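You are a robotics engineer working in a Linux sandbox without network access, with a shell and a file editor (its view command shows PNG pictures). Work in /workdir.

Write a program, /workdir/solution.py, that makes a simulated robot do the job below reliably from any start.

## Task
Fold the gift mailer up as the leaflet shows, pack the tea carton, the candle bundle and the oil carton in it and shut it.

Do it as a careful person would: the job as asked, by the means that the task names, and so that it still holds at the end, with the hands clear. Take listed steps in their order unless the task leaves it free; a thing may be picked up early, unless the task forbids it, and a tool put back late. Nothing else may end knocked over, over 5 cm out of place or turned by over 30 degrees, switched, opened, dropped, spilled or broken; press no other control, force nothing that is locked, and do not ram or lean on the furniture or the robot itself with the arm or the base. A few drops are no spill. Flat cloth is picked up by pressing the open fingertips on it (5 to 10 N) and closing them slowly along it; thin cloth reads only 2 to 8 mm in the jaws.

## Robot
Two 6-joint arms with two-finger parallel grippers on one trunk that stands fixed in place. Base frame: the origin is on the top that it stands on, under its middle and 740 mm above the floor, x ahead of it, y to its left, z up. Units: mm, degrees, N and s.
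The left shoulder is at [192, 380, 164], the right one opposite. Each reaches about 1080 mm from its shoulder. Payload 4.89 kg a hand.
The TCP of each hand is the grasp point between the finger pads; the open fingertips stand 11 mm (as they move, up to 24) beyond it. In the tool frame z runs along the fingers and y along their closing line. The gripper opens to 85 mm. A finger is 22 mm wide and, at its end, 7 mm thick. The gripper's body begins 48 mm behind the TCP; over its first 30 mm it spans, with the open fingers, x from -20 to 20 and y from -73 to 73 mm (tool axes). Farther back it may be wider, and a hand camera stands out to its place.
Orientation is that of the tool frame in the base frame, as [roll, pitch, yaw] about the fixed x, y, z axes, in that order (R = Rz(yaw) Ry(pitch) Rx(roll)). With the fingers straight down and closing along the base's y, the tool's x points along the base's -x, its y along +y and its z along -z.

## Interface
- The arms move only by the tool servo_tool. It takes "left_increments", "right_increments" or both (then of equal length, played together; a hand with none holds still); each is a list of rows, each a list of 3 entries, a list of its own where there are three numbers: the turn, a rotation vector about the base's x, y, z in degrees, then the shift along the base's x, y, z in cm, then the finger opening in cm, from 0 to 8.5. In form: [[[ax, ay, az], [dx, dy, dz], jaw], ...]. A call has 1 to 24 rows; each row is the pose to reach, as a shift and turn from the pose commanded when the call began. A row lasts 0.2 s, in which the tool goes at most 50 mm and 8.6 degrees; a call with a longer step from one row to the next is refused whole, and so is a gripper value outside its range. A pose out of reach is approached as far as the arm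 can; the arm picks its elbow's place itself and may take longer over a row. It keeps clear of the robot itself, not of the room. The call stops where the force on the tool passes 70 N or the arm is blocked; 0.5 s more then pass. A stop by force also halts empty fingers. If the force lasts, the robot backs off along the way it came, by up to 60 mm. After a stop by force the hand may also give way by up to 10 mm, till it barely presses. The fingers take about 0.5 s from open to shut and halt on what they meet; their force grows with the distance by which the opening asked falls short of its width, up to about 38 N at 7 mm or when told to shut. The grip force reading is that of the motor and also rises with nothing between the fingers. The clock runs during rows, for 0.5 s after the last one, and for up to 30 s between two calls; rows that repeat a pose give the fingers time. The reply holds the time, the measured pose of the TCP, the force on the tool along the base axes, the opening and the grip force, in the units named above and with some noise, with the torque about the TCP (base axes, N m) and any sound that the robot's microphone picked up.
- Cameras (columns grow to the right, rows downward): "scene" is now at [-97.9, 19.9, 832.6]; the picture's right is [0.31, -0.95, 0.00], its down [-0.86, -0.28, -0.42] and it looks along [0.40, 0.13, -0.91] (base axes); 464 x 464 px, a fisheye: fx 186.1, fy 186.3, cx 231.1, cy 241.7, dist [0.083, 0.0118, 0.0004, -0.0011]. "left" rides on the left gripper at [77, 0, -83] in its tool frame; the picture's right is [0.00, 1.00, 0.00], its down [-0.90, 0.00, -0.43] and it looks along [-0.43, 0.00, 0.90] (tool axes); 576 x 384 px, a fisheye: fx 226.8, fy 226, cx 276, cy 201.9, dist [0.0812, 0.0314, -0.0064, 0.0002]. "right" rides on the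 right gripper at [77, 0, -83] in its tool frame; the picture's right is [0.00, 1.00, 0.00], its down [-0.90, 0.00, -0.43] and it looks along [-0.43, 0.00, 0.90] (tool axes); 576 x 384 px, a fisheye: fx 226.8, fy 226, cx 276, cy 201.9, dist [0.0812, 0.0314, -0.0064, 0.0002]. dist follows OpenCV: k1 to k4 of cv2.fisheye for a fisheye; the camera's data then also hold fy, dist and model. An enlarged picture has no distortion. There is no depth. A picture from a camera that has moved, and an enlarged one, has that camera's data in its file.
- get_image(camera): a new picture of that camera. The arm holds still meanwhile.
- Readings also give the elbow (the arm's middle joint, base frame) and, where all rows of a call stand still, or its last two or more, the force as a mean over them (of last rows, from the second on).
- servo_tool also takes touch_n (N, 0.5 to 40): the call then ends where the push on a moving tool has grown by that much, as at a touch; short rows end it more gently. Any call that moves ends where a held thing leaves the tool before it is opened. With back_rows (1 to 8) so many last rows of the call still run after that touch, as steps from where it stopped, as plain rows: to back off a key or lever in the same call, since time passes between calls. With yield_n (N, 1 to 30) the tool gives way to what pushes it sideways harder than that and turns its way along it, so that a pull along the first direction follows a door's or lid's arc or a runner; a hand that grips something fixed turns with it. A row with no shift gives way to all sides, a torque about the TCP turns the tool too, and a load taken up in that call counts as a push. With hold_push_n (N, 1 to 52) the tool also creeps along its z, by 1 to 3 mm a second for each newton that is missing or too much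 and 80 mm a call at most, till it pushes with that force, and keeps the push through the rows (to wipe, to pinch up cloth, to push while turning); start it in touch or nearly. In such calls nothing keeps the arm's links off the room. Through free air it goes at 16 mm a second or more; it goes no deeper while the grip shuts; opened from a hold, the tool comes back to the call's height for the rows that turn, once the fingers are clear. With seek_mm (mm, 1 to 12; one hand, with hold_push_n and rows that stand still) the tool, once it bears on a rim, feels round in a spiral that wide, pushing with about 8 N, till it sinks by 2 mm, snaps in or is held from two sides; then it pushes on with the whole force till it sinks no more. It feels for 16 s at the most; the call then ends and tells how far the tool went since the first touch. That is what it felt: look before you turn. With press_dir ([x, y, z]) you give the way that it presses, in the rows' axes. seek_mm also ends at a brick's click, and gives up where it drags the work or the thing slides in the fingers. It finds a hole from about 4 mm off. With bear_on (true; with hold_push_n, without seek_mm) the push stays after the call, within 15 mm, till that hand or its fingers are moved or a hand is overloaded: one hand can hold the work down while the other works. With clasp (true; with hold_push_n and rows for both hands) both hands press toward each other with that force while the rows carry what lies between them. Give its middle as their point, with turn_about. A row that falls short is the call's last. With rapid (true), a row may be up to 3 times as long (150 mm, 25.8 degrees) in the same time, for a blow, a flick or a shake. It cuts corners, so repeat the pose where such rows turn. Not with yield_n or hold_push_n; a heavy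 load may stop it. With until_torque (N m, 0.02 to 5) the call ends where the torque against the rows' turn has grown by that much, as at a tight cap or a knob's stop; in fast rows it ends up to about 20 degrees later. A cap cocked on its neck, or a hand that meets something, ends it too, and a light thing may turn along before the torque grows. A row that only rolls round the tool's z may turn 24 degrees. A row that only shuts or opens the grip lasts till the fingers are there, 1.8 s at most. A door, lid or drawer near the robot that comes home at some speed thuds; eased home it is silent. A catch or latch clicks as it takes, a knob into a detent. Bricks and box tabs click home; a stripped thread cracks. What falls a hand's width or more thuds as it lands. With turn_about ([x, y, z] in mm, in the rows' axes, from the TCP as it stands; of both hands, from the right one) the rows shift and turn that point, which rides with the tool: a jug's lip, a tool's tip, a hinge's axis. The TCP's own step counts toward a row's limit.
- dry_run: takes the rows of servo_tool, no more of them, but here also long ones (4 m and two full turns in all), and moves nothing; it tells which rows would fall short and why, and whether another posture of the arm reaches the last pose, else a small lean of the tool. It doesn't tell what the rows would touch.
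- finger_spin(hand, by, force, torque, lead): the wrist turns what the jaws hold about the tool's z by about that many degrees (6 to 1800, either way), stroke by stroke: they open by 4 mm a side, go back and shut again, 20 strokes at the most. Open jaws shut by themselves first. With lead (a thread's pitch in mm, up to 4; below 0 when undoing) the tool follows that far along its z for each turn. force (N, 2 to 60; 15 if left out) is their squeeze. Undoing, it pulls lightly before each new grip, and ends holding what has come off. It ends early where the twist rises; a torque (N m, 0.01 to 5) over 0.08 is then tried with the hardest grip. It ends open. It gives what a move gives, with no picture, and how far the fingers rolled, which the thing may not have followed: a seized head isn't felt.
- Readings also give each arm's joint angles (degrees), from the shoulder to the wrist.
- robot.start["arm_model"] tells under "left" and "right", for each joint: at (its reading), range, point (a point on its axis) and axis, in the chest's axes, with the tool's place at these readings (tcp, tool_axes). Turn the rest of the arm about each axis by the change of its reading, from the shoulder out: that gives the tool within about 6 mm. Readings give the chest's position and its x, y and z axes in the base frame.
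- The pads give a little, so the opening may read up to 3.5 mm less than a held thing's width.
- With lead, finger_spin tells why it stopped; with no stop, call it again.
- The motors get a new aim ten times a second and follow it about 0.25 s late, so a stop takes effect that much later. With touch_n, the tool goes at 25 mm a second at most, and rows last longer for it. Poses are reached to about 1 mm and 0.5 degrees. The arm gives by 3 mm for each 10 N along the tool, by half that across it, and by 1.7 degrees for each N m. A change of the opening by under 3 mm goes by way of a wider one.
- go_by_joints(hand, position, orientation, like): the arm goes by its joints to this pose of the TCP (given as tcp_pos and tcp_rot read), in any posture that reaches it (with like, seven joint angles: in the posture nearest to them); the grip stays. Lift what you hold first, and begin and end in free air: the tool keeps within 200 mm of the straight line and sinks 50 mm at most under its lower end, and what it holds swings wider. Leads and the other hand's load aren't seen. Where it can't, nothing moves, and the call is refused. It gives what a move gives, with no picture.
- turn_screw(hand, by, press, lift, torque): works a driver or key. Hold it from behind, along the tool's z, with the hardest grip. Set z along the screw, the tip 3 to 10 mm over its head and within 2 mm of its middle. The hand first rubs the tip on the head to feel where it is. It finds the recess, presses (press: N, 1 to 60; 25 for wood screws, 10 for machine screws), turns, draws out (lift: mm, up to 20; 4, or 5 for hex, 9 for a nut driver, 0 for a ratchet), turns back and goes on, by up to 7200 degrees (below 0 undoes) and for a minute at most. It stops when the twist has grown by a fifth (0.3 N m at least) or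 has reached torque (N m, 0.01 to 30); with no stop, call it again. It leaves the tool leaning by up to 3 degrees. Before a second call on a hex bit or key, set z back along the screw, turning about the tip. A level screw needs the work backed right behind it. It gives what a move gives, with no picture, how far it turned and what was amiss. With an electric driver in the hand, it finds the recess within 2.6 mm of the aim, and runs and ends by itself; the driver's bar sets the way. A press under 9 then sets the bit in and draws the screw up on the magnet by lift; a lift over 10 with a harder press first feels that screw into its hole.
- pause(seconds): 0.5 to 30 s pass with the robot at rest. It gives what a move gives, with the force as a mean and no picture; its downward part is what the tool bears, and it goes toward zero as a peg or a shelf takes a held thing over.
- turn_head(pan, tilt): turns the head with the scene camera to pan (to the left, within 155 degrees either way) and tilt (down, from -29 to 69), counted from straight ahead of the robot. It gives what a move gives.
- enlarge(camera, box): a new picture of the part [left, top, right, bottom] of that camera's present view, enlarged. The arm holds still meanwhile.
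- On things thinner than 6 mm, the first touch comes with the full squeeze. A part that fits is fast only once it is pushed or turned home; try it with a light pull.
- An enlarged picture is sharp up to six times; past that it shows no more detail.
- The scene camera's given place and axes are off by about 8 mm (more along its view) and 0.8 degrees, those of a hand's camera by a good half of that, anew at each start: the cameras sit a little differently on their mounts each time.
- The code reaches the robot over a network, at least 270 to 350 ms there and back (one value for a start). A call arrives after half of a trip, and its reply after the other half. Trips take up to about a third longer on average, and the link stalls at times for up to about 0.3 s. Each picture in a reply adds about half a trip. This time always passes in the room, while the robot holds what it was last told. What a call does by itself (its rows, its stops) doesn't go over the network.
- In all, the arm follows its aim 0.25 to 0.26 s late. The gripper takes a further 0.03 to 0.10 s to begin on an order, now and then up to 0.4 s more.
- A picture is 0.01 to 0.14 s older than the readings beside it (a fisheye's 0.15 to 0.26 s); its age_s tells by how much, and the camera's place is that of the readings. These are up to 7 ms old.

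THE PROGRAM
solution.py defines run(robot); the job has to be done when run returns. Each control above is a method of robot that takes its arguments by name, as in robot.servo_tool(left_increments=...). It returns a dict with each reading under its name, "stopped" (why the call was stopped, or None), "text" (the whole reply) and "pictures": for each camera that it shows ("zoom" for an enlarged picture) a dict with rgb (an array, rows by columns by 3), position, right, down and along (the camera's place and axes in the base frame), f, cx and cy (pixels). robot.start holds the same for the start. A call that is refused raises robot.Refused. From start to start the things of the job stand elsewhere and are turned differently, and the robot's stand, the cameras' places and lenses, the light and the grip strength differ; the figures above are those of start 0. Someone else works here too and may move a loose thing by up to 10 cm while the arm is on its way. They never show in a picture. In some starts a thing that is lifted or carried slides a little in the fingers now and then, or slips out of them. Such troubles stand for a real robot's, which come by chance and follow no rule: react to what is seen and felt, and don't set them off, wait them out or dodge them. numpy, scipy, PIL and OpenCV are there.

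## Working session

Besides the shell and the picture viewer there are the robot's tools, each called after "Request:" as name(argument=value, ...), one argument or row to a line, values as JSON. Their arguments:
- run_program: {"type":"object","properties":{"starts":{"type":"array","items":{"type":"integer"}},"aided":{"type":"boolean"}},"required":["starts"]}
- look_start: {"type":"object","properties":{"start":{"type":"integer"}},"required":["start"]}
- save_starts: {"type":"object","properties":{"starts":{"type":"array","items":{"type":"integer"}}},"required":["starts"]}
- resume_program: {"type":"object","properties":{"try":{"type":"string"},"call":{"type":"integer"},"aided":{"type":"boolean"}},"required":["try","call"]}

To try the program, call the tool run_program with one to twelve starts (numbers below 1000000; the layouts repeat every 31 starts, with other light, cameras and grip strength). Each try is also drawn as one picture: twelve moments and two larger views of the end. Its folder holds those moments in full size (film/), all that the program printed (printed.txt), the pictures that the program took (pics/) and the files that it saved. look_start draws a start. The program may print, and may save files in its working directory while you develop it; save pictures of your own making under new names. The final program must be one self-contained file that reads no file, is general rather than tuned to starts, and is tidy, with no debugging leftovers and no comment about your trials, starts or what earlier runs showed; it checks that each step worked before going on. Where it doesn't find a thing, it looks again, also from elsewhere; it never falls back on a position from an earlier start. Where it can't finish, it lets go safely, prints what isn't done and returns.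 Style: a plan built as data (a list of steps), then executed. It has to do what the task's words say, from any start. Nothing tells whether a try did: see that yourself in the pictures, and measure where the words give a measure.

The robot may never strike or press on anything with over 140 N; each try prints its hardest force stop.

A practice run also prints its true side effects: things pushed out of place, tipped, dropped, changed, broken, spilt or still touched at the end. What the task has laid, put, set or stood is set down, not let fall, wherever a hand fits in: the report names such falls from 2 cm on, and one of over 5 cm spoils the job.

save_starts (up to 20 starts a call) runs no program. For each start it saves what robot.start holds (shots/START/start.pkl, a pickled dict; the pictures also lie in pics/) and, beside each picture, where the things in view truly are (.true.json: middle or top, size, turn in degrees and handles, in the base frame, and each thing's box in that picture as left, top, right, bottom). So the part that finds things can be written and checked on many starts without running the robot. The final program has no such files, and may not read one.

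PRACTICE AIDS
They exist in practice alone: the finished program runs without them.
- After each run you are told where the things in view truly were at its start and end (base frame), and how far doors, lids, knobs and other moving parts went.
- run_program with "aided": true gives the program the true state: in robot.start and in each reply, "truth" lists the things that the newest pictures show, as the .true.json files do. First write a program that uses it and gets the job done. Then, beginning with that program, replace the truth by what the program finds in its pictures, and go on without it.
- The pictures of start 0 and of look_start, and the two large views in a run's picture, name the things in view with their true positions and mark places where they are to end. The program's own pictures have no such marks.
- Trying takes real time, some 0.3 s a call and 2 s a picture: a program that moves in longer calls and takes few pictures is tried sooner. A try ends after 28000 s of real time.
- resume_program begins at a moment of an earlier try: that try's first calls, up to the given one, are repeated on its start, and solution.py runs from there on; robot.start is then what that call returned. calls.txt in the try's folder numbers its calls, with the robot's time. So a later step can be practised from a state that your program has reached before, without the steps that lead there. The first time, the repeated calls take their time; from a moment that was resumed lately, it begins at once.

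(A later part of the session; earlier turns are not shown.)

Request:
run_program(
  starts=[0],
  aided=true,
)

```text
start 0: the program ran to its end; ended at 4 s after 3 calls; force stops 0; side effects: none; picture: runs/004_start0/film.png
truly, at the start (base frame, mm): gift mailer middle [206.0, 221.0, 2.0], turned 106.0 degrees; tea carton middle [333.0, 618.0, 18.0], turned -91.0 degrees; gift mailer inside top [202.0, 220.0, 3.0], turned 106.0 degrees; candle bundle middle [173.0, 625.0, 18.0], turned -96.0 degrees; oil carton middle [253.0, 622.0, 20.0], turned -91.0 degrees; order board middle [248.0, 622.0, 4.0], turned -93.0 degrees; gift mailer left front ear middle [330.0, 128.0, 2.0], turned to -0.0 degrees (shut 90.0, open 0.0); gift mailer left inner wall middle [262.0, 22.0, 2.0], turned to 0.0 degrees (shut 90.0, open 0.0); gift mailer left wall top middle [252.0, 57.0, 2.0], turned to 0.0 degrees (shut 90.0, open 0.0); gift mailer left outer wall middle [242.0, 93.0, 2.0], turned to 0.0 degrees (shut 90.0, open 0.0); gift mailer front wall middle [297.0, 247.0, 2.0], turned to 0.0 degrees (shut 90.0, open 0.0)
truly, at the end (base frame, mm): gift mailer middle [206.0, 221.0, 2.0], turned 106.0 degrees; tea carton middle [333.0, 618.0, 18.0], turned -91.0 degrees; gift mailer inside top [202.0, 220.0, 3.0], turned 106.0 degrees; candle bundle middle [173.0, 625.0, 18.0], turned -96.0 degrees; oil carton middle [253.0, 622.0, 20.0], turned -91.0 degrees; order board middle [248.0, 622.0, 4.0], turned -93.0 degrees; gift mailer left front ear middle [330.0, 128.0, 2.0], turned to -0.0 degrees (shut 90.0, open 0.0); gift mailer left inner wall middle [262.0, 22.0, 2.0], turned to 0.0 degrees (shut 90.0, open 0.0); gift mailer left wall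 top middle [252.0, 57.0, 2.0], turned to 0.0 degrees (shut 90.0, open 0.0); gift mailer left outer wall middle [242.0, 93.0, 2.0], turned to 0.0 degrees (shut 90.0, open 0.0); gift mailer front wall middle [297.0, 247.0, 2.0], turned to 0.0 degrees (shut 90.0, open 0.0)
truly, parts that move: gift mailer left front ear turns from 90 (shut) to 0 (open) degrees: -0 at the start, -0 to -0 on the way, -0 at the end; gift mailer left inner wall turns from 90 (shut) to 0 (open) degrees: 0 at the start, 0 to 0 on the way, 0 at the end; gift mailer left wall top turns from 90 (shut) to 0 (open) degrees: 0 at the start, 0 to 0 on the way, 0 at the end; gift mailer left outer wall turns from 90 (shut) to 0 (open) degrees: 0 at the start, 0 to 0 on the way, 0 at the end; gift mailer front wall turns from 90 (shut) to 0 (open) degrees: 0 at the start, 0 to 0 on the way, 0 at the end
0], 'yaw': -91.0, 'tilt': 0, 'foot_top_z': [8.0, 32.0]}, {'name': 'order board', 'centre': [248.0, 622.0, 4.0], 'size': [160.0, 260.0, 8.0], 'yaw': -93.0, 'tilt': 0, 'foot_top_z': [0.0, 8.0]}, {'name': 'gift mailer left front ear', 'centre': [330.0, 128.0, 2.0], 'handles': [[332.0, 106.0, 2.0]], 'moves': 'turns', 'axis': [-0.96, -0.27, 0.0], 'pivot': [324.0, 156.0, 2.0], 'now': -0.0, 'shut_open': [90.0, 0.0]}, {'name': 'gift mailer left inner wall', 'centre': [262.0, 22.0, 2.0], 'handles': [[269.0, -3.0, 2.0]], 'moves': 'turns', 'axis': [-0.96, -0.27, 0.0], 'pivot': [253.0, 54.0, 2.0], 'now': 0.0, 'shut_open': [90.0, 0.0]}, {'name': 'gift mailer left wall top', 'centre': [252.0, 57.0, 2.0], 'moves': 'turns', 'axis': [-0.96, -0.27, 0.0], 'pivot': [251.0, 61.0, 2.0], 'now': 0.0, 'shut_open': [90.0, 0.0]}, {'name': 'gift mailer left outer wall', 'centre': [242.0, 93.0, 2.0], 'moves': 'turns', 'axis': [-0.96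, -0.27, 0.0], 'pivot': [232.0, 126.0, 2.0], 'now': 0.0, 'shut_open': [90.0, 0.0]}, {'name': 'gift mailer front wall', 'centre': [297.0, 247.0, 2.0], 'moves': 'turns', 'axis': [0.27, -0.96, 0.0], 'pivot': [265.0, 237.0, 2.0], 'now': 0.0, 'shut_open': [90.0, 0.0]}]
clock: 2.4
left_tcp_pos: [309.8, 782.2, 269.8]
left_tcp_rot: [180.0, 0.0, 180.0]
left_wrist_force: [0.3, -0.6, 0.2]
left_torque: [-0.02, -0.02, 0.01]
left_finger_gap: 85.0
left_gripper_force: 0.0
left_joint angles: [-73.1, -9.0, 0.0, 109.5, 100.6, 90.0, -73.1]
left_elbow: [49.7, 356.2, 582.9]
right_tcp_pos: [466.8, 87.9, 330.9]
right_tcp_rot: [-180.0, 0.0, -180.0]
right_wrist_force: [0.4, 0.0, 0.0]
right_torque: [0.0, 0.01, -0.01]
right_finger_gap: 84.9
right_gripper_force: 0.1
right_joint angles: [39.4, 19.9, 0.0, 68.7, 88.6, 90.0, 39.5]
right_elbow: [166.7, -324.8, 567.3]
chest position: [0.0, -0.1, 164.0]
chest axes: [[1.0, 0.0, 0.0], [0.0, 1.0, 0.0], [0.0, 0.0, 1.0]]
head pan, tilt: [119.9, 68.7]
{'position': array([-189.8,   51.8,  828.5]), 'right': array([0.8668, 0.4986, 0.    ]), 'down': array([ 0.4645, -0.8076, -0.3633]), 'along': array([-0.1812,  0.3149, -0.9317]), 'f': 186.1, 'cx': 231.1, 'cy': 241.7, 'fy': 186.3, 'dist': array([ 0.083 ,  0.0118,  0.0004, -0.0011]), 'model': 'fisheye', 'age_s': 0.237}
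{'position': array([-189.8,   51.8,  828.5]), 'right': array([0.8668, 0.4986, 0.    ]), 'down': array([ 0.4645, -0.8076, -0.3633]), 'along': array([-0.1812,  0.3149, -0.9317]), 'f': 362.2, 'cx': 234.9, 'cy': 263.0, 'age_s': 0.208} (464, 464, 3)
1.95 times; it has an f, cx and cy of its own
```

```bash
cd /workdir; ls -R runs/004_start0 | head -40; cat runs/004_start0/calls.txt; head -c 600 runs/004_start0/printed.txt; cat > lay.py <<'E'
import json,pickle,glob,numpy as np
for s in list(range(32))+[37,62]:
    st=pickle.load(open(f'shots/{s}/start.pkl','rb'))
    th={}
    for c in('scene','left','right'):
        for t in json.load(open(f'shots/{s}/pics/000_{c}.true.json'))['things']: th[t['name']]=t
    o=f'{s:2d} '
    for n in ('gift mailer','oil carton'):
        if n in th: t=th[n]; o+=f"{n[:4]} {t['centre'][:2]} {t['yaw']} "
    print(o, 'L',st['left_tcp_pos'],'R',st['right_tcp_pos'],st['head pan, tilt'], [n for n in th if not n.startswith('gift mailer') and n not in('tea carton','oil carton','candle bundle','order board')])
E
python3 lay.py
```

```text
runs/004_start0:
calls.txt
film
film.png
pics
printed.txt
solution.py

runs/004_start0/film:
00_0s.png
01_0s.png
02_0s.png
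03_3s.png
04_3s.png
05_3s.png
06_3s.png
07_3s.png
08_3s.png
09_4s.png
10_4s.png
11_4s.png

runs/004_start0/pics:
000_left.json
000_left.png
000_right.json
000_right.png
000_scene.json
000_scene.png
002_scene.json
002_scene.png
003_zoom.json
003_zoom.png
1 2.4 s turn_head
2 2.8 s get_image
3 3.3 s enlarge
['Refused', 'start']
[{'name': 'gift mailer', 'centre': [206.0, 221.0, 2.0], 'size': [196.0, 123.0, 3.0], 'yaw': 106.0, 'tilt': 0, 'foot_top_z': [0.0, 3.0]}, {'name': 'tea carton', 'centre': [333.0, 618.0, 18.0], 'size': [104.0, 52.0, 19.0], 'yaw': -91.0, 'tilt': 0, 'foot_top_z': [8.0, 27.0]}, {'name': 'gift mailer inside', 'top': [202.0, 220.0, 3.0], 'size': [152.0, 96.0], 'yaw': 106.0}, {'name': 'candle bundle', 'centre': [173.0, 625.0, 18.0], 'size': [110.0, 40.0, 21.0], 'yaw': -96.0, 'tilt': 0, 'foot_top_z': [8.0, 29.0]}, {'name': 'oil carton', 'centre': [253.0, 622.0, 20.0], 'size': [78.0 0 gift [206.0, 221.0] 106.0 oil  [253.0, 622.0] -91.0  L [310.0, 782.2, 269.8] R [466.8, 87.8, 330.9] [17.8, 64.9] []
 1 gift [315.0, 292.0] 89.0 oil  [91.0, 677.0] -86.0  L [276.9, 758.0, 258.3] R [388.3, 18.4, 329.6] [45.9, 52.6] []
 2 gift [248.0, 364.0] 109.0 oil  [233.0, 740.0] 77.0  L [350.6, 894.6, 321.5] R [386.0, 42.7, 313.6] [33.7, 48.3] []
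 3 gift [272.0, 383.0] 94.0 oil  [188.0, 733.0] 100.0  L [350.2, 897.5, 315.1] R [474.6, 4.3, 332.3] [84.9, 55.7] []
 4 gift [305.0, 256.0] 99.0 oil  [242.0, 677.0] -87.0  L [559.9, 577.6, 234.0] R [653.4, -282.1, 234.1] [39.7, 50.3] []
 5 gift [247.0, 394.0] 96.0 oil  [240.0, 724.0] 86.0  L [207.6, 920.0, 298.0] R [473.9, 29.3, 244.9] [49.6, 64.9] []
 6 gift [107.0, -189.0] -85.0 oil  [309.0, -548.0] -166.0  L [469.3, -70.9, 269.9] R [361.5, -510.1, 256.6] [-28.2, 68.8] ['mailer leaflet']
 7 gift [329.0, 342.0] 80.0 oil  [257.0, 763.0] -86.0  L [362.7, 481.1, 315.8] R [469.3, 69.3, 261.6] [45.4, 34.2] []
 8 gift [266.0, 335.0] 73.0 oil  [114.0, 735.0] 73.0  L [146.1, 789.8, 314.0] R [473.6, 32.8, 314.2] [83.5, 68.8] []
 9 gift [332.0, 233.0] 114.0 oil  [314.0, 652.0] 79.0  L [207.8, 916.7, 322.0] R [474.7, 10.7, 272.4] [72.9, 59.2] []
10 gift [245.0, 303.0] 57.0 oil  [279.0, 687.0] -99.0  L [350.4, 896.7, 251.4] R [474.4, 21.7, 246.2] [67.4, 40.9] []
11 gift [256.0, 377.0] 68.0 oil  [148.0, 759.0] -87.0  L [163.4, 803.6, 254.7] R [473.4, 32.7, 263.5] [59.5, 44.8] []
12 gift [326.0, 399.0] 77.0 oil  [243.0, 729.0] -90.0  L [351.1, 887.1, 287.5] R [474.2, 19.4, 310.5] [36.2, 55.7] []
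13 gift [272.0, 354.0] 108.0 oil  [208.0, 701.0] 84.0  L [350.2, 896.9, 312.5] R [468.9, 72.7, 234.3] [83.9, 64.5] []
14 gift [270.0, 313.0] 80.0 oil  [155.0, 688.0] -97.0  L [301.1, 774.3, 267.2] R [560.9, 0.0, 244.7] [50.2, 39.2] []
15 gift [310.0, 286.0] 100.0 oil  [64.0, 647.0] 86.0  L [314.8, 787.3, 236.0] R [383.9, 60.4, 318.6] [84.0, 56.2] []
16 gift [251.0, 420.0] 160.0 oil  [109.0, 686.0] -99.0  L [307.7, 780.3, 274.5] R [468.4, 76.4, 261.0] [66.2, 50.4] []
17 gift [300.0, 289.0] 76.0 oil  [138.0, 666.0] -152.0  L [289.8, 765.8, 245.2] R [474.3, 19.2, 307.3] [62.5, 54.2] []
18 gift [258.0, 344.0] 67.0 oil  [136.0, 695.0] 58.0  L [304.9, 776.9, 304.6] R [384.8, 53.0, 303.5] [63.7, 47.6] []
19 gift [234.0, 363.0] 120.0 oil  [246.0, 742.0] 93.0  L [351.1, 887.7, 323.1] R [474.7, 4.7, 283.9] [76.0, 68.8] []
20 gift [348.0, 237.0] 106.0 oil  [209.0, 641.0] 79.0  L [298.3, 772.4, 263.4] R [466.0, 89.7, 272.5] [28.0, 53.1] []
21 gift [288.0, 266.0] 63.0 oil  [151.0, 686.0] 69.0  L [155.0, 796.6, 330.7] R [474.4, 17.4, 252.0] [51.2, 56.9] []
22 gift [36.0, -175.0] -80.0 oil  [338.0, -442.0] -87.0  L [471.5, -55.5, 283.2] R [141.4, -787.3, 305.8] [-12.4, 66.1] ['mailer leaflet']
23 gift [294.0, 341.0] 76.0 oil  [274.0, 757.0] -85.0  L [351.0, 889.7, 342.6] R [387.7, 23.3, 337.1] [55.6, 52.6] []
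24 gift [54.0, -183.0] -101.0 oil  [311.0, -556.0] 86.0  L [383.9, -60.7, 312.3] R [207.7, -915.3, 281.6] [-73.4, 64.8] ['mailer leaflet']
25 gift [260.0, 238.0] 118.0 oil  [180.0, 714.0] -85.0  L [504.8, 616.8, 277.9] R [466.2, 88.4, 270.8] [47.8, 63.8] []
26 gift [266.0, 351.0] 59.0 oil  [240.0, 725.0] 93.0  L [351.1, 890.2, 340.1] R [383.2, 64.6, 334.5] [19.8, 39.2] []
27 gift [200.0, 227.0] 113.0 oil  [203.0, 605.0] 87.0  L [206.7, 924.8, 246.5] R [473.2, 34.1, 310.3] [53.0, 52.1] []
28 gift [290.0, 260.0] 70.0 oil  [293.0, 662.0] 77.0  L [205.8, 930.2, 331.5] R [467.5, 81.6, 262.1] [23.0, 47.1] []
29 gift [198.0, 299.0] -175.0 oil  [280.0, 635.0] 75.0  L [310.6, 782.6, 298.3] R [385.8, 46.7, 315.9] [56.8, 53.4] []
30 gift [339.0, 263.0] 37.0 oil  [151.0, 711.0] -76.0  L [319.5, 792.5, 272.4] R [384.4, 56.2, 286.4] [43.6, 48.6] []
31 gift [206.0, 221.0] 106.0 oil  [253.0, 622.0] -91.0  L [314.7, 787.2, 310.3] R [388.1, 22.0, 337.2] [52.5, 54.7] []
37 gift [107.0, -189.0] -85.0 oil  [309.0, -548.0] -166.0  L [470.2, -64.1, 252.8] R [207.6, -921.7, 319.6] [-85.0, 62.4] ['mailer leaflet']
62 gift [206.0, 221.0] 106.0 oil  [253.0, 622.0] -91.0  L [313.5, 785.7, 304.6] R [471.3, 57.0, 279.3] [42.7, 48.8] []
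```

View /workdir/runs/004_start0/film.png

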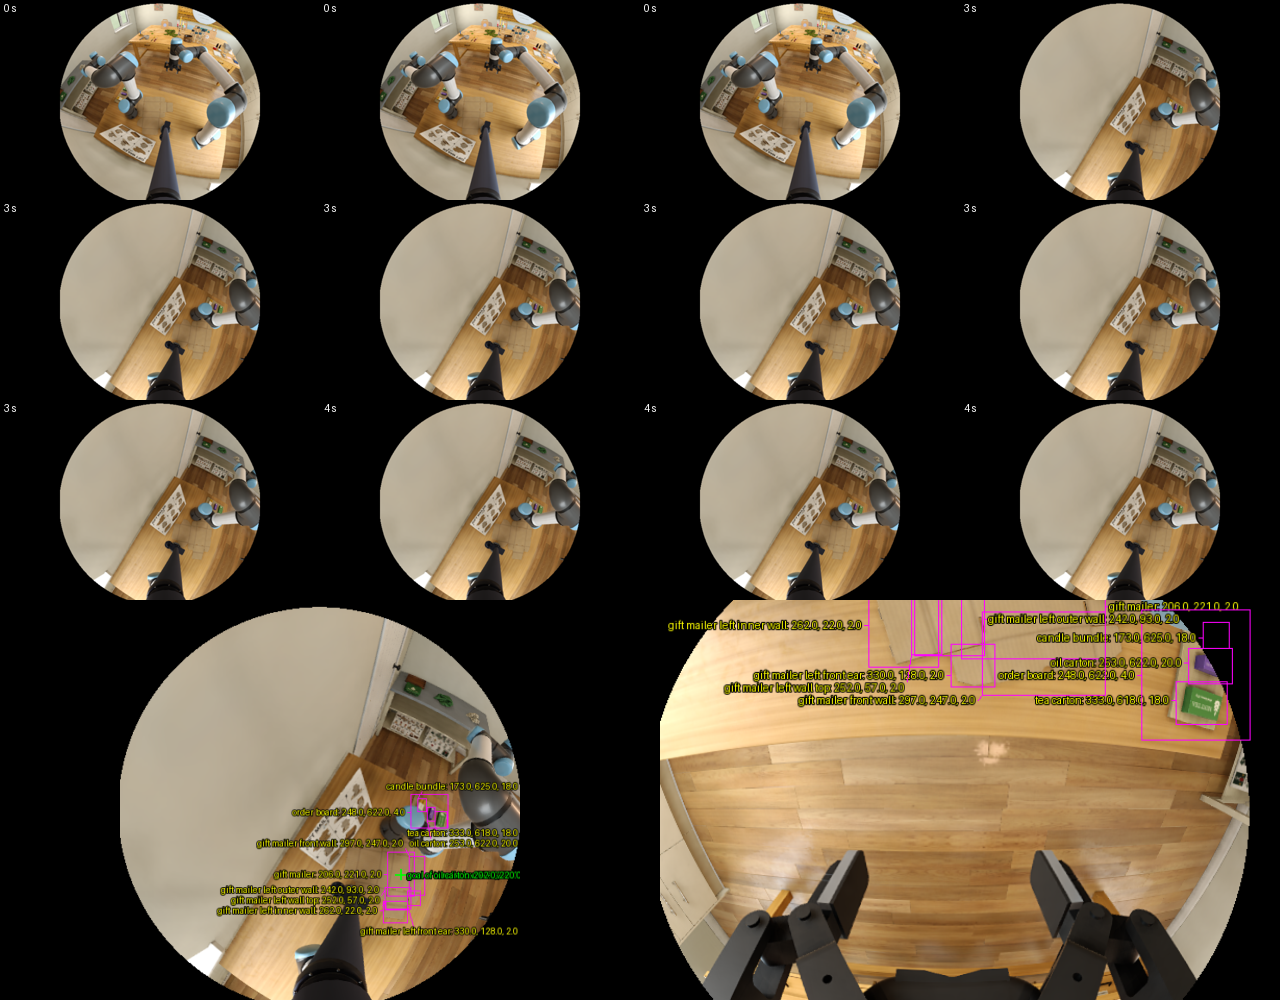

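```bash
cd /workdir; grep -o '{"name": "mailer leaflet[^}]*}' shots/{6,22,24}/pics/*.true.json; cat > solution.py <<'E'
import numpy as np
def run(robot):
    r=robot.enlarge(camera='scene',box=[150,115,250,215])
    r=robot.enlarge(camera='scene',box=[180,180,290,290])
    rows=[[[0,0,0],[-1.5*(i+1),2.5*(i+1),0],8.5] for i in range(10)]
    r=robot.servo_tool(left_increments=rows)
    print(r['text']); print(r['pictures'].keys())
    r=robot.enlarge(camera='scene',box=[155,120,245,210])
    r=robot.enlarge(camera='scene',box=[160,130,205,175])
E
```

```text
shots/6/pics/000_left.true.json:{"name": "mailer leaflet", "centre": [562.0, -203.0, 133.0], "size": [420.0, 193.0, 265.0], "yaw": -87.0, "tilt": 0, "foot_top_z": [0.0, 265.0], "box": [7, 144, 367, 370]}
shots/6/pics/000_right.true.json:{"name": "mailer leaflet", "centre": [562.0, -203.0, 133.0], "size": [420.0, 193.0, 265.0], "yaw": -87.0, "tilt": 0, "foot_top_z": [0.0, 265.0], "box": [314, 207, 570, 425]}
shots/6/pics/000_scene.true.json:{"name": "mailer leaflet", "centre": [562.0, -203.0, 133.0], "size": [420.0, 193.0, 265.0], "yaw": -87.0, "tilt": 0, "foot_top_z": [0.0, 265.0], "box": [148, 126, 246, 212]}
shots/22/pics/000_left.true.json:{"name": "mailer leaflet", "centre": [500.0, -85.0, 133.0], "size": [420.0, 193.0, 265.0], "yaw": -88.0, "tilt": 0, "foot_top_z": [0.0, 265.0], "box": [36, 120, 485, 319]}
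shots/22/pics/000_right.true.json:{"name": "mailer leaflet", "centre": [500.0, -85.0, 133.0], "size": [420.0, 193.0, 265.0], "yaw": -88.0, "tilt": 0, "foot_top_z": [0.0, 265.0], "box": [415, 243, 569, 404]}
shots/22/pics/000_scene.true.json:{"name": "mailer leaflet", "centre": [500.0, -85.0, 133.0], "size": [420.0, 193.0, 265.0], "yaw": -88.0, "tilt": 0, "foot_top_z": [0.0, 265.0], "box": [170, 156, 264, 229]}
shots/24/pics/000_left.true.json:{"name": "mailer leaflet", "centre": [549.0, -205.0, 133.0], "size": [420.0, 193.0, 265.0], "yaw": -82.0, "tilt": 0, "foot_top_z": [0.0, 265.0], "box": [64, 165, 341, 372]}
shots/24/pics/000_right.true.json:{"name": "mailer leaflet", "centre": [549.0, -205.0, 133.0], "size": [420.0, 193.0, 265.0], "yaw": -82.0, "tilt": 0, "foot_top_z": [0.0, 265.0], "box": [420, 238, 569, 419]}
shots/24/pics/000_scene.true.json:{"name": "mailer leaflet", "centre": [549.0, -205.0, 133.0], "size": [420.0, 193.0, 265.0], "yaw": -82.0, "tilt": 0, "foot_top_z": [0.0, 265.0], "box": [52, 185, 142, 298]}
```

Request:
run_program(
  starts=[6],
  aided=true,
)

```text
start 6: the program ran to its end; ended at 5 s after 5 calls; force stops 0; side effects: none; picture: runs/005_start6/film.png
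truly, at the start (base frame, mm): gift mailer middle [107.0, -189.0, 2.0], turned -85.0 degrees; tea carton middle [326.0, -626.0, 18.0], turned -166.0 degrees; gift mailer inside top [111.0, -189.0, 3.0], turned -85.0 degrees; candle bundle middle [292.0, -470.0, 18.0], turned -171.0 degrees; oil carton middle [309.0, -548.0, 20.0], turned -166.0 degrees; mailer leaflet middle [562.0, -203.0, 133.0], turned -87.0 degrees; order board middle [308.0, -543.0, 4.0], turned -168.0 degrees; gift mailer tuck flap middle [386.0, -163.0, 2.0], turned to -0.0 degrees (shut 90.0, open 0.0); gift mailer left lid wing middle [286.0, -59.0, 2.0], turned to 0.0 degrees (shut 90.0, open 0.0); gift mailer lid middle [296.0, -171.0, 2.0], turned to -0.0 degrees (shut 90.0, open 0.0); gift mailer right lid wing middle [307.0, -283.0, 2.0], turned to 0.0 degrees (shut 90.0, open 0.0); gift mailer right back ear middle [213.0, -302.0, 2.0], turned to 0.0 degrees (shut 90.0, open 0.0); gift mailer right inner wall middle [127.0, -395.0, 2.0], turned to 0.0 degrees (shut 90.0, open 0.0); gift mailer right wall top middle [123.0, -358.0, 2.0], turned to 0.0 degrees (shut 90.0, open 0.0); gift mailer left back ear middle [190.0, -58.0, 2.0], turned to 0.0 degrees (shut 90.0, open 0.0); gift mailer back wall middle [203.0, -180.0, 2.0], turned to -0.0 degrees (shut 90.0, open 0.0)
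truly, at the end (base frame, mm): gift mailer middle [107.0, -189.0, 2.0], turned -85.0 degrees; tea carton middle [326.0, -626.0, 18.0], turned -166.0 degrees; gift mailer inside top [111.0, -189.0, 3.0], turned -85.0 degrees; candle bundle middle [292.0, -470.0, 18.0], turned -171.0 degrees; oil carton middle [309.0, -548.0, 20.0], turned -166.0 degrees; order board middle [308.0, -543.0, 4.0], turned -168.0 degrees; gift mailer right lid wing middle [307.0, -283.0, 2.0], turned to 0.0 degrees (shut 90.0, open 0.0); gift mailer left lid wing middle [286.0, -59.0, 2.0], turned to 0.0 degrees (shut 90.0, open 0.0); gift mailer right back ear middle [213.0, -302.0, 2.0], turned to 0.0 degrees (shut 90.0, open 0.0); gift mailer right inner wall middle [127.0, -395.0, 2.0], turned to 0.0 degrees (shut 90.0, open 0.0); gift mailer right wall top middle [123.0, -358.0, 2.0], turned to 0.0 degrees (shut 90.0, open 0.0); gift mailer left back ear middle [190.0, -58.0, 2.0], turned to 0.0 degrees (shut 90.0, open 0.0); gift mailer left inner wall middle [88.0, 17.0, 2.0], turned to 0.0 degrees (shut 90.0, open 0.0); gift mailer right outer wall middle [120.0, -321.0, 2.0], turned to 0.0 degrees (shut 90.0, open 0.0); mailer leaflet middle [562.0, -203.0, 133.0], turned -87.0 degrees; gift mailer left wall top middle [91.0, -20.0, 2.0], turned to 0.0 degrees (shut 90.0, open 0.0)
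truly, parts that move: gift mailer tuck flap turns from 90 (shut) to 0 (open) degrees: -0 at the start, -0 to -0 on the way, -0 at the end; gift mailer left lid wing turns from 90 (shut) to 0 (open) degrees: 0 at the start, 0 to 0 on the way, 0 at the end; gift mailer lid turns from 90 (shut) to 0 (open) degrees: -0 at the start, -0 to -0 on the way, -0 at the end; gift mailer right lid wing turns from 90 (shut) to 0 (open) degrees: 0 at the start, 0 to 0 on the way, 0 at the end; gift mailer right back ear turns from 90 (shut) to 0 (open) degrees: 0 at the start, 0 to 0 on the way, 0 at the end; gift mailer right inner wall turns from 90 (shut) to 0 (open) degrees: 0 at the start, 0 to 0 on the way, 0 at the end; gift mailer right wall top turns from 90 (shut) to 0 (open) degrees: 0 at the start, 0 to 0 on the way, 0 at the end; gift mailer left back ear turns from 90 (shut) to 0 (open) degrees: 0 at the start, 0 to 0 on the way, 0 at the end
clock: 3.6
left_tcp_pos: [319.2, 179.3, 269.4]
left_tcp_rot: [-179.8, 0.1, 180.0]
left_wrist_force: [0.2, -0.1, 1.5]
left_torque: [0.02, -0.01, 0.02]
left_finger_gap: 85.1
left_gripper_force: 0.0
left_joint angles: [20.5, -22.6, 0.0, 119.2, 96.9, 89.8, 20.5]
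left_elbow: [-97.1, 470.8, 553.0]
right_tcp_pos: [361.3, -510.3, 256.6]
right_tcp_rot: [-179.9, 0.0, -179.9]
right_wrist_force: [0.0, -0.4, -0.2]
right_torque: [-0.05, -0.02, 0.01]
right_finger_gap: 85.0
right_gripper_force: 0.1
right_joint angles: [-41.9, -29.0, 0.0, 124.4, 95.5, 90.0, -41.9]
right_elbow: [-87.2, -277.3, 535.1]
left joints allow a turn about the tool's z of: [190.0, -150.0]
chest position: [0.1, 0.1, 164.0]
chest axes: [[1.0, 0.0, 0.0], [0.0, 1.0, 0.0], [0.0, 0.0, 1.0]]
head pan, tilt: [-28.2, 68.8]
dict_keys([])
```

```bash
cd /workdir; ls runs/005_start6/pics; python3 -c "
from PIL import Image
a=Image.open('runs/005_start6/pics/004_zoom.png'); print(a.size); a.resize((1392,1392),Image.LANCZOS).save('pics/a.png')"
```

```text
000_left.json
000_left.png
000_right.json
000_right.png
000_scene.json
000_scene.png
001_zoom.json
001_zoom.png
002_zoom.json
002_zoom.png
004_zoom.json
004_zoom.png
005_zoom.json
005_zoom.png
(464, 464)
```

View /workdir/pics/a.png

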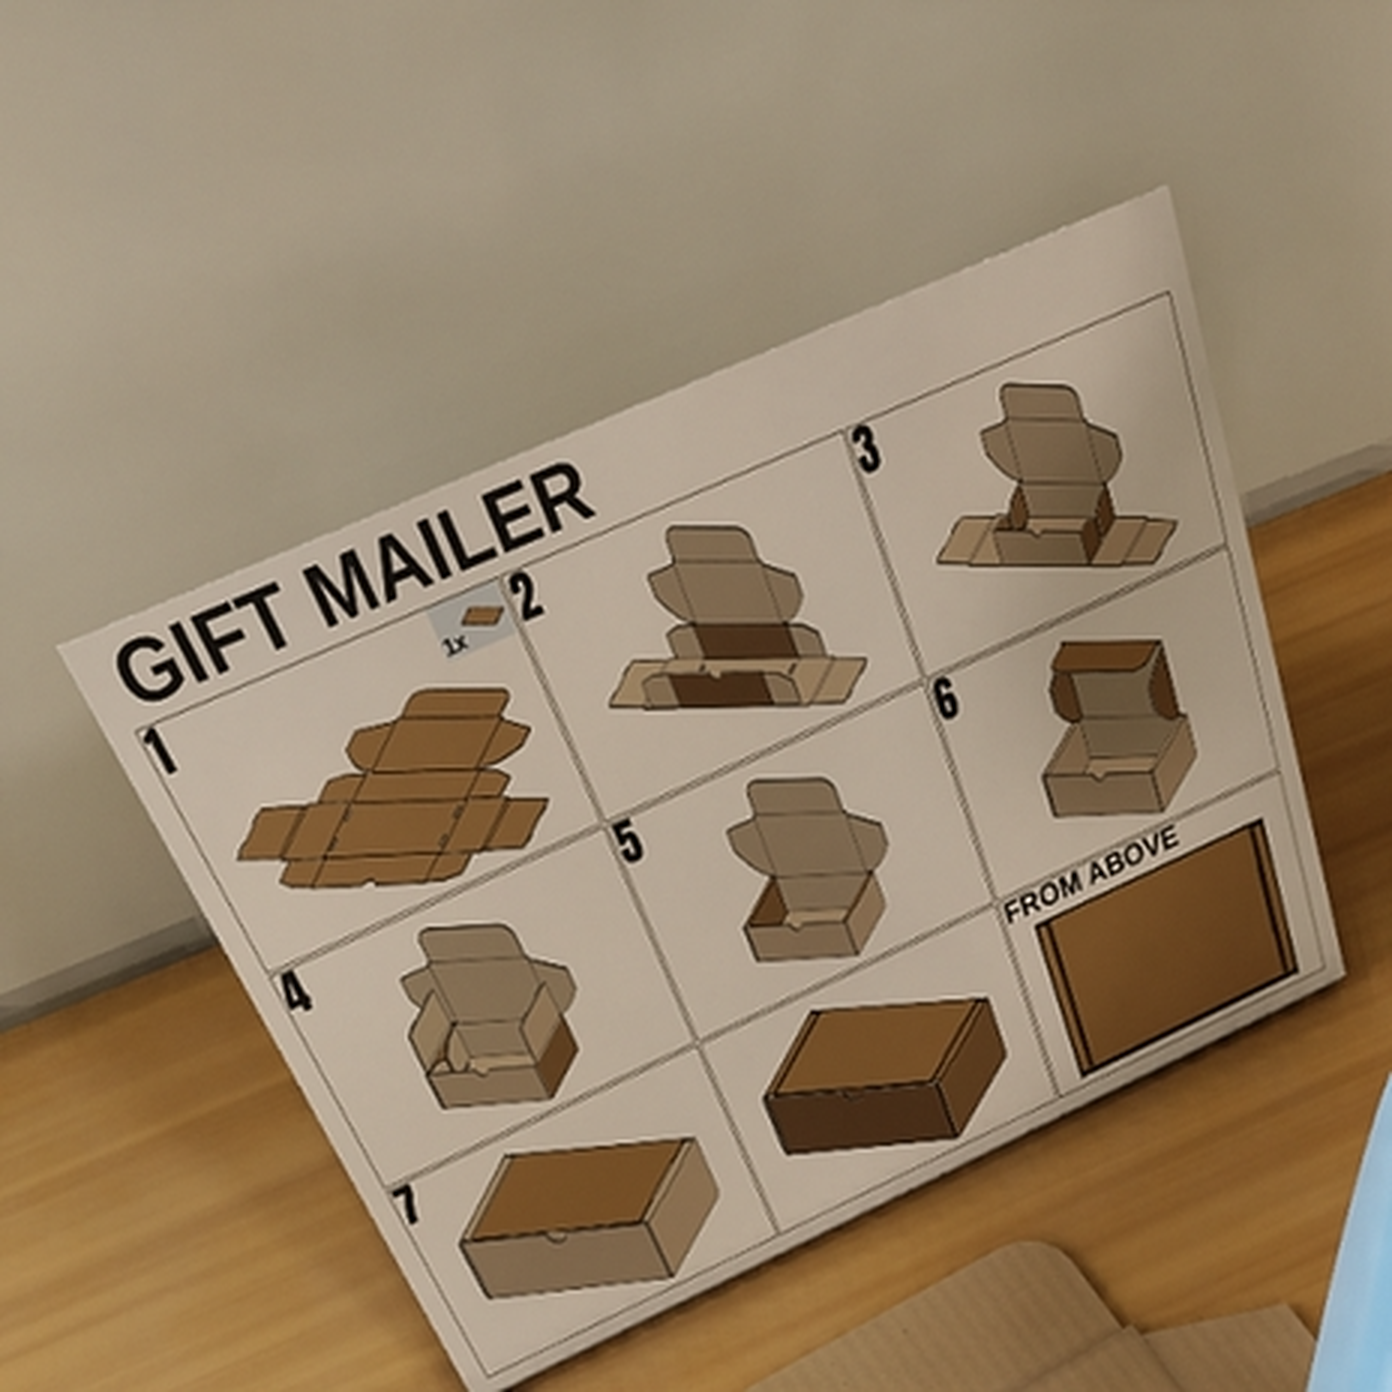

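```bash
cd /workdir; cat > solution.py <<'E'
import numpy as np, json
from scipy.spatial.transform import Rotation as Rot
def run(robot):
    st=robot.start
    cur={h:[np.array(st[h+'_tcp_pos']),Rot.from_euler('xyz',st[h+'_tcp_rot'],degrees=True)] for h in('left','right')}
    def go(h,p,R,jaw=8.5):
        p=np.array(p,float); d=p-cur[h][0]; rv=(R*cur[h][1].inv()).as_rotvec(degrees=True)
        n=int(max(np.linalg.norm(d)/40,np.linalg.norm(rv)/7))+1
        rows=[[list(rv*(i+1)/n),list(d*(i+1)/n/10),jaw] for i in range(n)]
        r=robot.servo_tool(**{h+'_increments':rows}); cur[h]=[p,R]
        print(h,r['stopped'],r[h+'_tcp_pos'],r[h+'_tcp_rot'])
        return r
    down=Rot.from_euler('xyz',[180,0,180],degrees=True)
    T={}
    def shot(h):
        r=robot.get_image(camera=h)
        for t in r['truth']: T[t['name']]=t
    go('left',[319,179,270],down)
    r=robot.enlarge(camera='scene',box=[165,135,205,175])
    r=robot.enlarge(camera='scene',box=[195,125,235,165])
    r=robot.enlarge(camera='scene',box=[175,165,215,205])
    r=robot.enlarge(camera='scene',box=[200,150,240,190])
    go('right',[250,-700,270],down)
    tilt=Rot.from_euler('y',25.5,degrees=True)*down
    go('left',[250,-180,270],tilt)
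    shot('left')
    for b in ([126,52,426,352],[126,52,276,202],[276,52,426,202],[126,202,276,352],[276,202,426,352]):
        robot.enlarge(camera='left',box=b)
    go('left',[180,-180,200],tilt)
    shot('left')
    for b in ([76,2,476,382],[100,120,276,280],[276,120,452,280],[200,50,350,200]):
        robot.enlarge(camera='left',box=b)
    json.dump(T,open('T6.json','w'))
    for t in T.values(): print(t)
E
```

```text
(no output)
```

Request:
run_program(
  starts=[6],
  aided=true,
)

```text
start 6: the program ran to its end; ended at 16 s after 19 calls; force stops 0; side effects: none; picture: runs/006_start6/film.png
truly, at the start (base frame, mm): gift mailer middle [107.0, -189.0, 2.0], turned -85.0 degrees; tea carton middle [326.0, -626.0, 18.0], turned -166.0 degrees; gift mailer inside top [111.0, -189.0, 3.0], turned -85.0 degrees; candle bundle middle [292.0, -470.0, 18.0], turned -171.0 degrees; oil carton middle [309.0, -548.0, 20.0], turned -166.0 degrees; mailer leaflet middle [562.0, -203.0, 133.0], turned -87.0 degrees; order board middle [308.0, -543.0, 4.0], turned -168.0 degrees; gift mailer tuck flap middle [386.0, -163.0, 2.0], turned to -0.0 degrees (shut 90.0, open 0.0); gift mailer left lid wing middle [286.0, -59.0, 2.0], turned to 0.0 degrees (shut 90.0, open 0.0); gift mailer lid middle [296.0, -171.0, 2.0], turned to -0.0 degrees (shut 90.0, open 0.0); gift mailer right lid wing middle [307.0, -283.0, 2.0], turned to 0.0 degrees (shut 90.0, open 0.0); gift mailer right back ear middle [213.0, -302.0, 2.0], turned to 0.0 degrees (shut 90.0, open 0.0); gift mailer right inner wall middle [127.0, -395.0, 2.0], turned to 0.0 degrees (shut 90.0, open 0.0); gift mailer right wall top middle [123.0, -358.0, 2.0], turned to 0.0 degrees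 (shut 90.0, open 0.0); gift mailer left back ear middle [190.0, -58.0, 2.0], turned to 0.0 degrees (shut 90.0, open 0.0); gift mailer back wall middle [203.0, -180.0, 2.0], turned to -0.0 degrees (shut 90.0, open 0.0)
truly, at the end (base frame, mm): gift mailer middle [107.0, -189.0, 2.0], turned -85.0 degrees; tea carton middle [326.0, -626.0, 18.0], turned -166.0 degrees; gift mailer inside top [111.0, -189.0, 3.0], turned -85.0 degrees; candle bundle middle [292.0, -470.0, 18.0], turned -171.0 degrees; oil carton middle [309.0, -548.0, 20.0], turned -166.0 degrees; gift mailer back wall middle [203.0, -180.0, 2.0], turned to -0.0 degrees (shut 90.0, open 0.0); gift mailer lid middle [296.0, -171.0, 2.0], turned to -0.0 degrees (shut 90.0, open 0.0); gift mailer left back ear middle [190.0, -58.0, 2.0], turned to 0.0 degrees (shut 90.0, open 0.0); gift mailer right back ear middle [213.0, -302.0, 2.0], turned to 0.0 degrees (shut 90.0, open 0.0); gift mailer left outer wall middle [95.0, -57.0, 2.0], turned to 0.0 degrees (shut 90.0, open 0.0); gift mailer right outer wall middle [120.0, -321.0, 2.0], turned to 0.0 degrees (shut 90.0, open 0.0); gift mailer left lid wing middle [286.0, -59.0, 2.0], turned to 0.0 degrees (shut 90.0, open 0.0); gift mailer right lid wing middle [307.0, -283.0, 2.0], turned to 0.0 degrees (shut 90.0, open 0.0); gift mailer front wall middle [13.0, -198.0, 2.0], turned to 0.0 degrees (shut 90.0, open 0.0); gift mailer left wall top middle [91.0, -20.0, 2.0], turned to 0.0 degrees (shut 90.0, open 0.0); gift mailer right wall top middle [123.0, -358.0, 2.0], turned to 0.0 degrees (shut 90.0, open 0.0)
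truly, parts that move: gift mailer tuck flap turns from 90 (shut) to 0 (open) degrees: -0 at the start, -0 to -0 on the way, -0 at the end; gift mailer left lid wing turns from 90 (shut) to 0 (open) degrees: 0 at the start, 0 to 0 on the way, 0 at the end; gift mailer lid turns from 90 (shut) to 0 (open) degrees: -0 at the start, -0 to -0 on the way, -0 at the end; gift mailer right lid wing turns from 90 (shut) to 0 (open) degrees: 0 at the start, 0 to 0 on the way, 0 at the end; gift mailer right back ear turns from 90 (shut) to 0 (open) degrees: 0 at the start, 0 to 0 on the way, 0 at the end; gift mailer right inner wall turns from 90 (shut) to 0 (open) degrees: 0 at the start, 0 to 0 on the way, 0 at the end; gift mailer right wall top turns from 90 (shut) to 0 (open) degrees: 0 at the start, 0 to 0 on the way, 0 at the end; gift mailer left back ear turns from 90 (shut) to 0 (open) degrees: 0 at the start, 0 to 0 on the way, 0 at the end
2.0]}
{'name': 'gift mailer lid', 'centre': [296.0, -171.0, 2.0], 'moves': 'turns', 'axis': [0.09, -1.0, 0.0], 'pivot': [236.0, -177.0, 2.0], 'now': -0.0, 'shut_open': [90.0, 0.0]}
{'name': 'gift mailer back wall', 'centre': [203.0, -180.0, 2.0], 'moves': 'turns', 'axis': [0.09, -1.0, 0.0], 'pivot': [169.0, -183.0, 2.0], 'now': -0.0, 'shut_open': [90.0, 0.0]}
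{'name': 'gift mailer right lid wing', 'centre': [307.0, -283.0, 2.0], 'handles': [[322.0, -307.0, 2.0]], 'moves': 'turns', 'axis': [-1.0, -0.09, 0.0], 'pivot': [303.0, -258.0, 2.0], 'now': 0.0, 'shut_open': [90.0, 0.0]}
{'name': 'gift mailer left lid wing', 'centre': [286.0, -59.0, 2.0], 'handles': [[296.0, -33.0, 2.0]], 'moves': 'turns', 'axis': [1.0, 0.09, 0.0], 'pivot': [286.0, -85.0, 2.0], 'now': 0.0, 'shut_open': [90.0, 0.0]}
{'name': 'gift mailer right back ear', 'centre': [213.0, -302.0, 2.0], 'handles': [[211.0, -324.0, 2.0]], 'moves': 'turns', 'axis': [-1.0, -0.09, 0.0], 'pivot': [212.0, -275.0, 2.0], 'now': 0.0, 'shut_open': [90.0, 0.0]}
{'name': 'gift mailer left back ear', 'centre': [190.0, -58.0, 2.0], 'handles': [[184.0, -37.0, 2.0]], 'moves': 'turns', 'axis': [1.0, 0.09, 0.0], 'pivot': [194.0, -86.0, 2.0], 'now': 0.0, 'shut_open': [90.0, 0.0]}
{'name': 'gift mailer tuck flap', 'centre': [386.0, -163.0, 2.0], 'handles': [[408.0, -161.0, 2.0]], 'moves': 'turns', 'axis': [0.09, -1.0, 0.0], 'pivot': [355.0, -166.0, 2.0], 'now': -0.0, 'shut_open': [90.0, 0.0]}
{'name': 'order board', 'centre': [308.0, -543.0, 4.0], 'size': [160.0, 260.0, 8.0], 'yaw': -168.0, 'tilt': 0, 'foot_top_z': [0.0, 8.0]}
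{'name': 'gift mailer right outer wall', 'centre': [120.0, -321.0, 2.0], 'moves': 'turns', 'axis': [-1.0, -0.09, 0.0], 'pivot': [117.0, -287.0, 2.0], 'now': 0.0, 'shut_open': [90.0, 0.0]}
{'name': 'gift mailer left outer wall', 'centre': [95.0, -57.0, 2.0], 'moves': 'turns', 'axis': [1.0, 0.09, 0.0], 'pivot': [98.0, -91.0, 2.0], 'now': 0.0, 'shut_open': [90.0, 0.0]}
{'name': 'gift mailer right wall top', 'centre': [123.0, -358.0, 2.0], 'moves': 'turns', 'axis': [-1.0, -0.09, 0.0], 'pivot': [123.0, -355.0, 2.0], 'now': 0.0, 'shut_open': [90.0, 0.0]}
{'name': 'gift mailer front wall', 'centre': [13.0, -198.0, 2.0], 'moves': 'turns', 'axis': [-0.09, 1.0, 0.0], 'pivot': [46.0, -195.0, 2.0], 'now': 0.0, 'shut_open': [90.0, 0.0]}
{'name': 'gift mailer left wall top', 'centre': [91.0, -20.0, 2.0], 'moves': 'turns', 'axis': [1.0, 0.09, 0.0], 'pivot': [92.0, -24.0, 2.0], 'now': 0.0, 'shut_open': [90.0, 0.0]}
```

```bash
cd /workdir; ls runs/006_start6 runs/006_start6/pics | tr '\n' ' '; head -5 runs/006_start6/printed.txt | cut -c1-200; python3 -c "
from PIL import Image
import numpy as np,glob
f=sorted(glob.glob('runs/006_start6/pics/*zoom.png'))
ims=[Image.open(x).convert('RGB') for x in f]
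print([i.size for i in ims])
a=np.vstack([np.hstack(ims[0:2]),np.hstack(ims[2:4])]); Image.fromarray(a).resize((1400,1400),Image.LANCZOS).save('pics/a.png')
W=Image.new('RGB',(576*3,576*3))
for i,im in enumerate(ims[4:]): W.paste(im,(576*(i%3),576*(i//3)))
W.save('pics/b.png')
"
```

```text
runs/006_start6: T6.json calls.txt film film.png pics printed.txt solution.py  runs/006_start6/pics: 000_left.json 000_left.png 000_right.json 000_right.png 000_scene.json 000_scene.png 002_zoom.json 002_zoom.png 003_zoom.json 003_zoom.png 004_zoom.json 004_zoom.png 005_zoom.json 005_zoom.png 009_left.json 009_left.png 010_zoom.json 010_zoom.png 011_zoom.json 011_zoom.png 012_zoom.json 012_zoom.png 013_zoom.json 013_zoom.png 015_zoom.json 015_zoom.png 017_left.json 017_left.png 018_zoom.json 018_zoom.png 019_zoom.json 019_zoom.png 020_zoom.json 020_zoom.png 021_zoom.json 021_zoom.png left None [319.1, 178.6, 269.4] [-179.7, 0.2, 180.0]
right None [248.9, -700.6, 270.4] [179.9, 0.2, -179.9]
left None [249.9, -180.2, 269.5] [179.8, -25.1, -180.0]
left None [179.2, -181.0, 199.7] [179.7, -25.6, -179.9]
{'name': 'gift mailer', 'centre': [107.0, -189.0, 2.0], 'size': [196.0, 123.0, 3.0], 'yaw': -85.0, 'tilt': 0, 'foot_top_z': [0.0, 3.0]}
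[(464, 464), (464, 464), (464, 464), (464, 464), (576, 576), (576, 576), (576, 576), (576, 576), (576, 576), (576, 576), (576, 576), (576, 576), (576, 576)]
```

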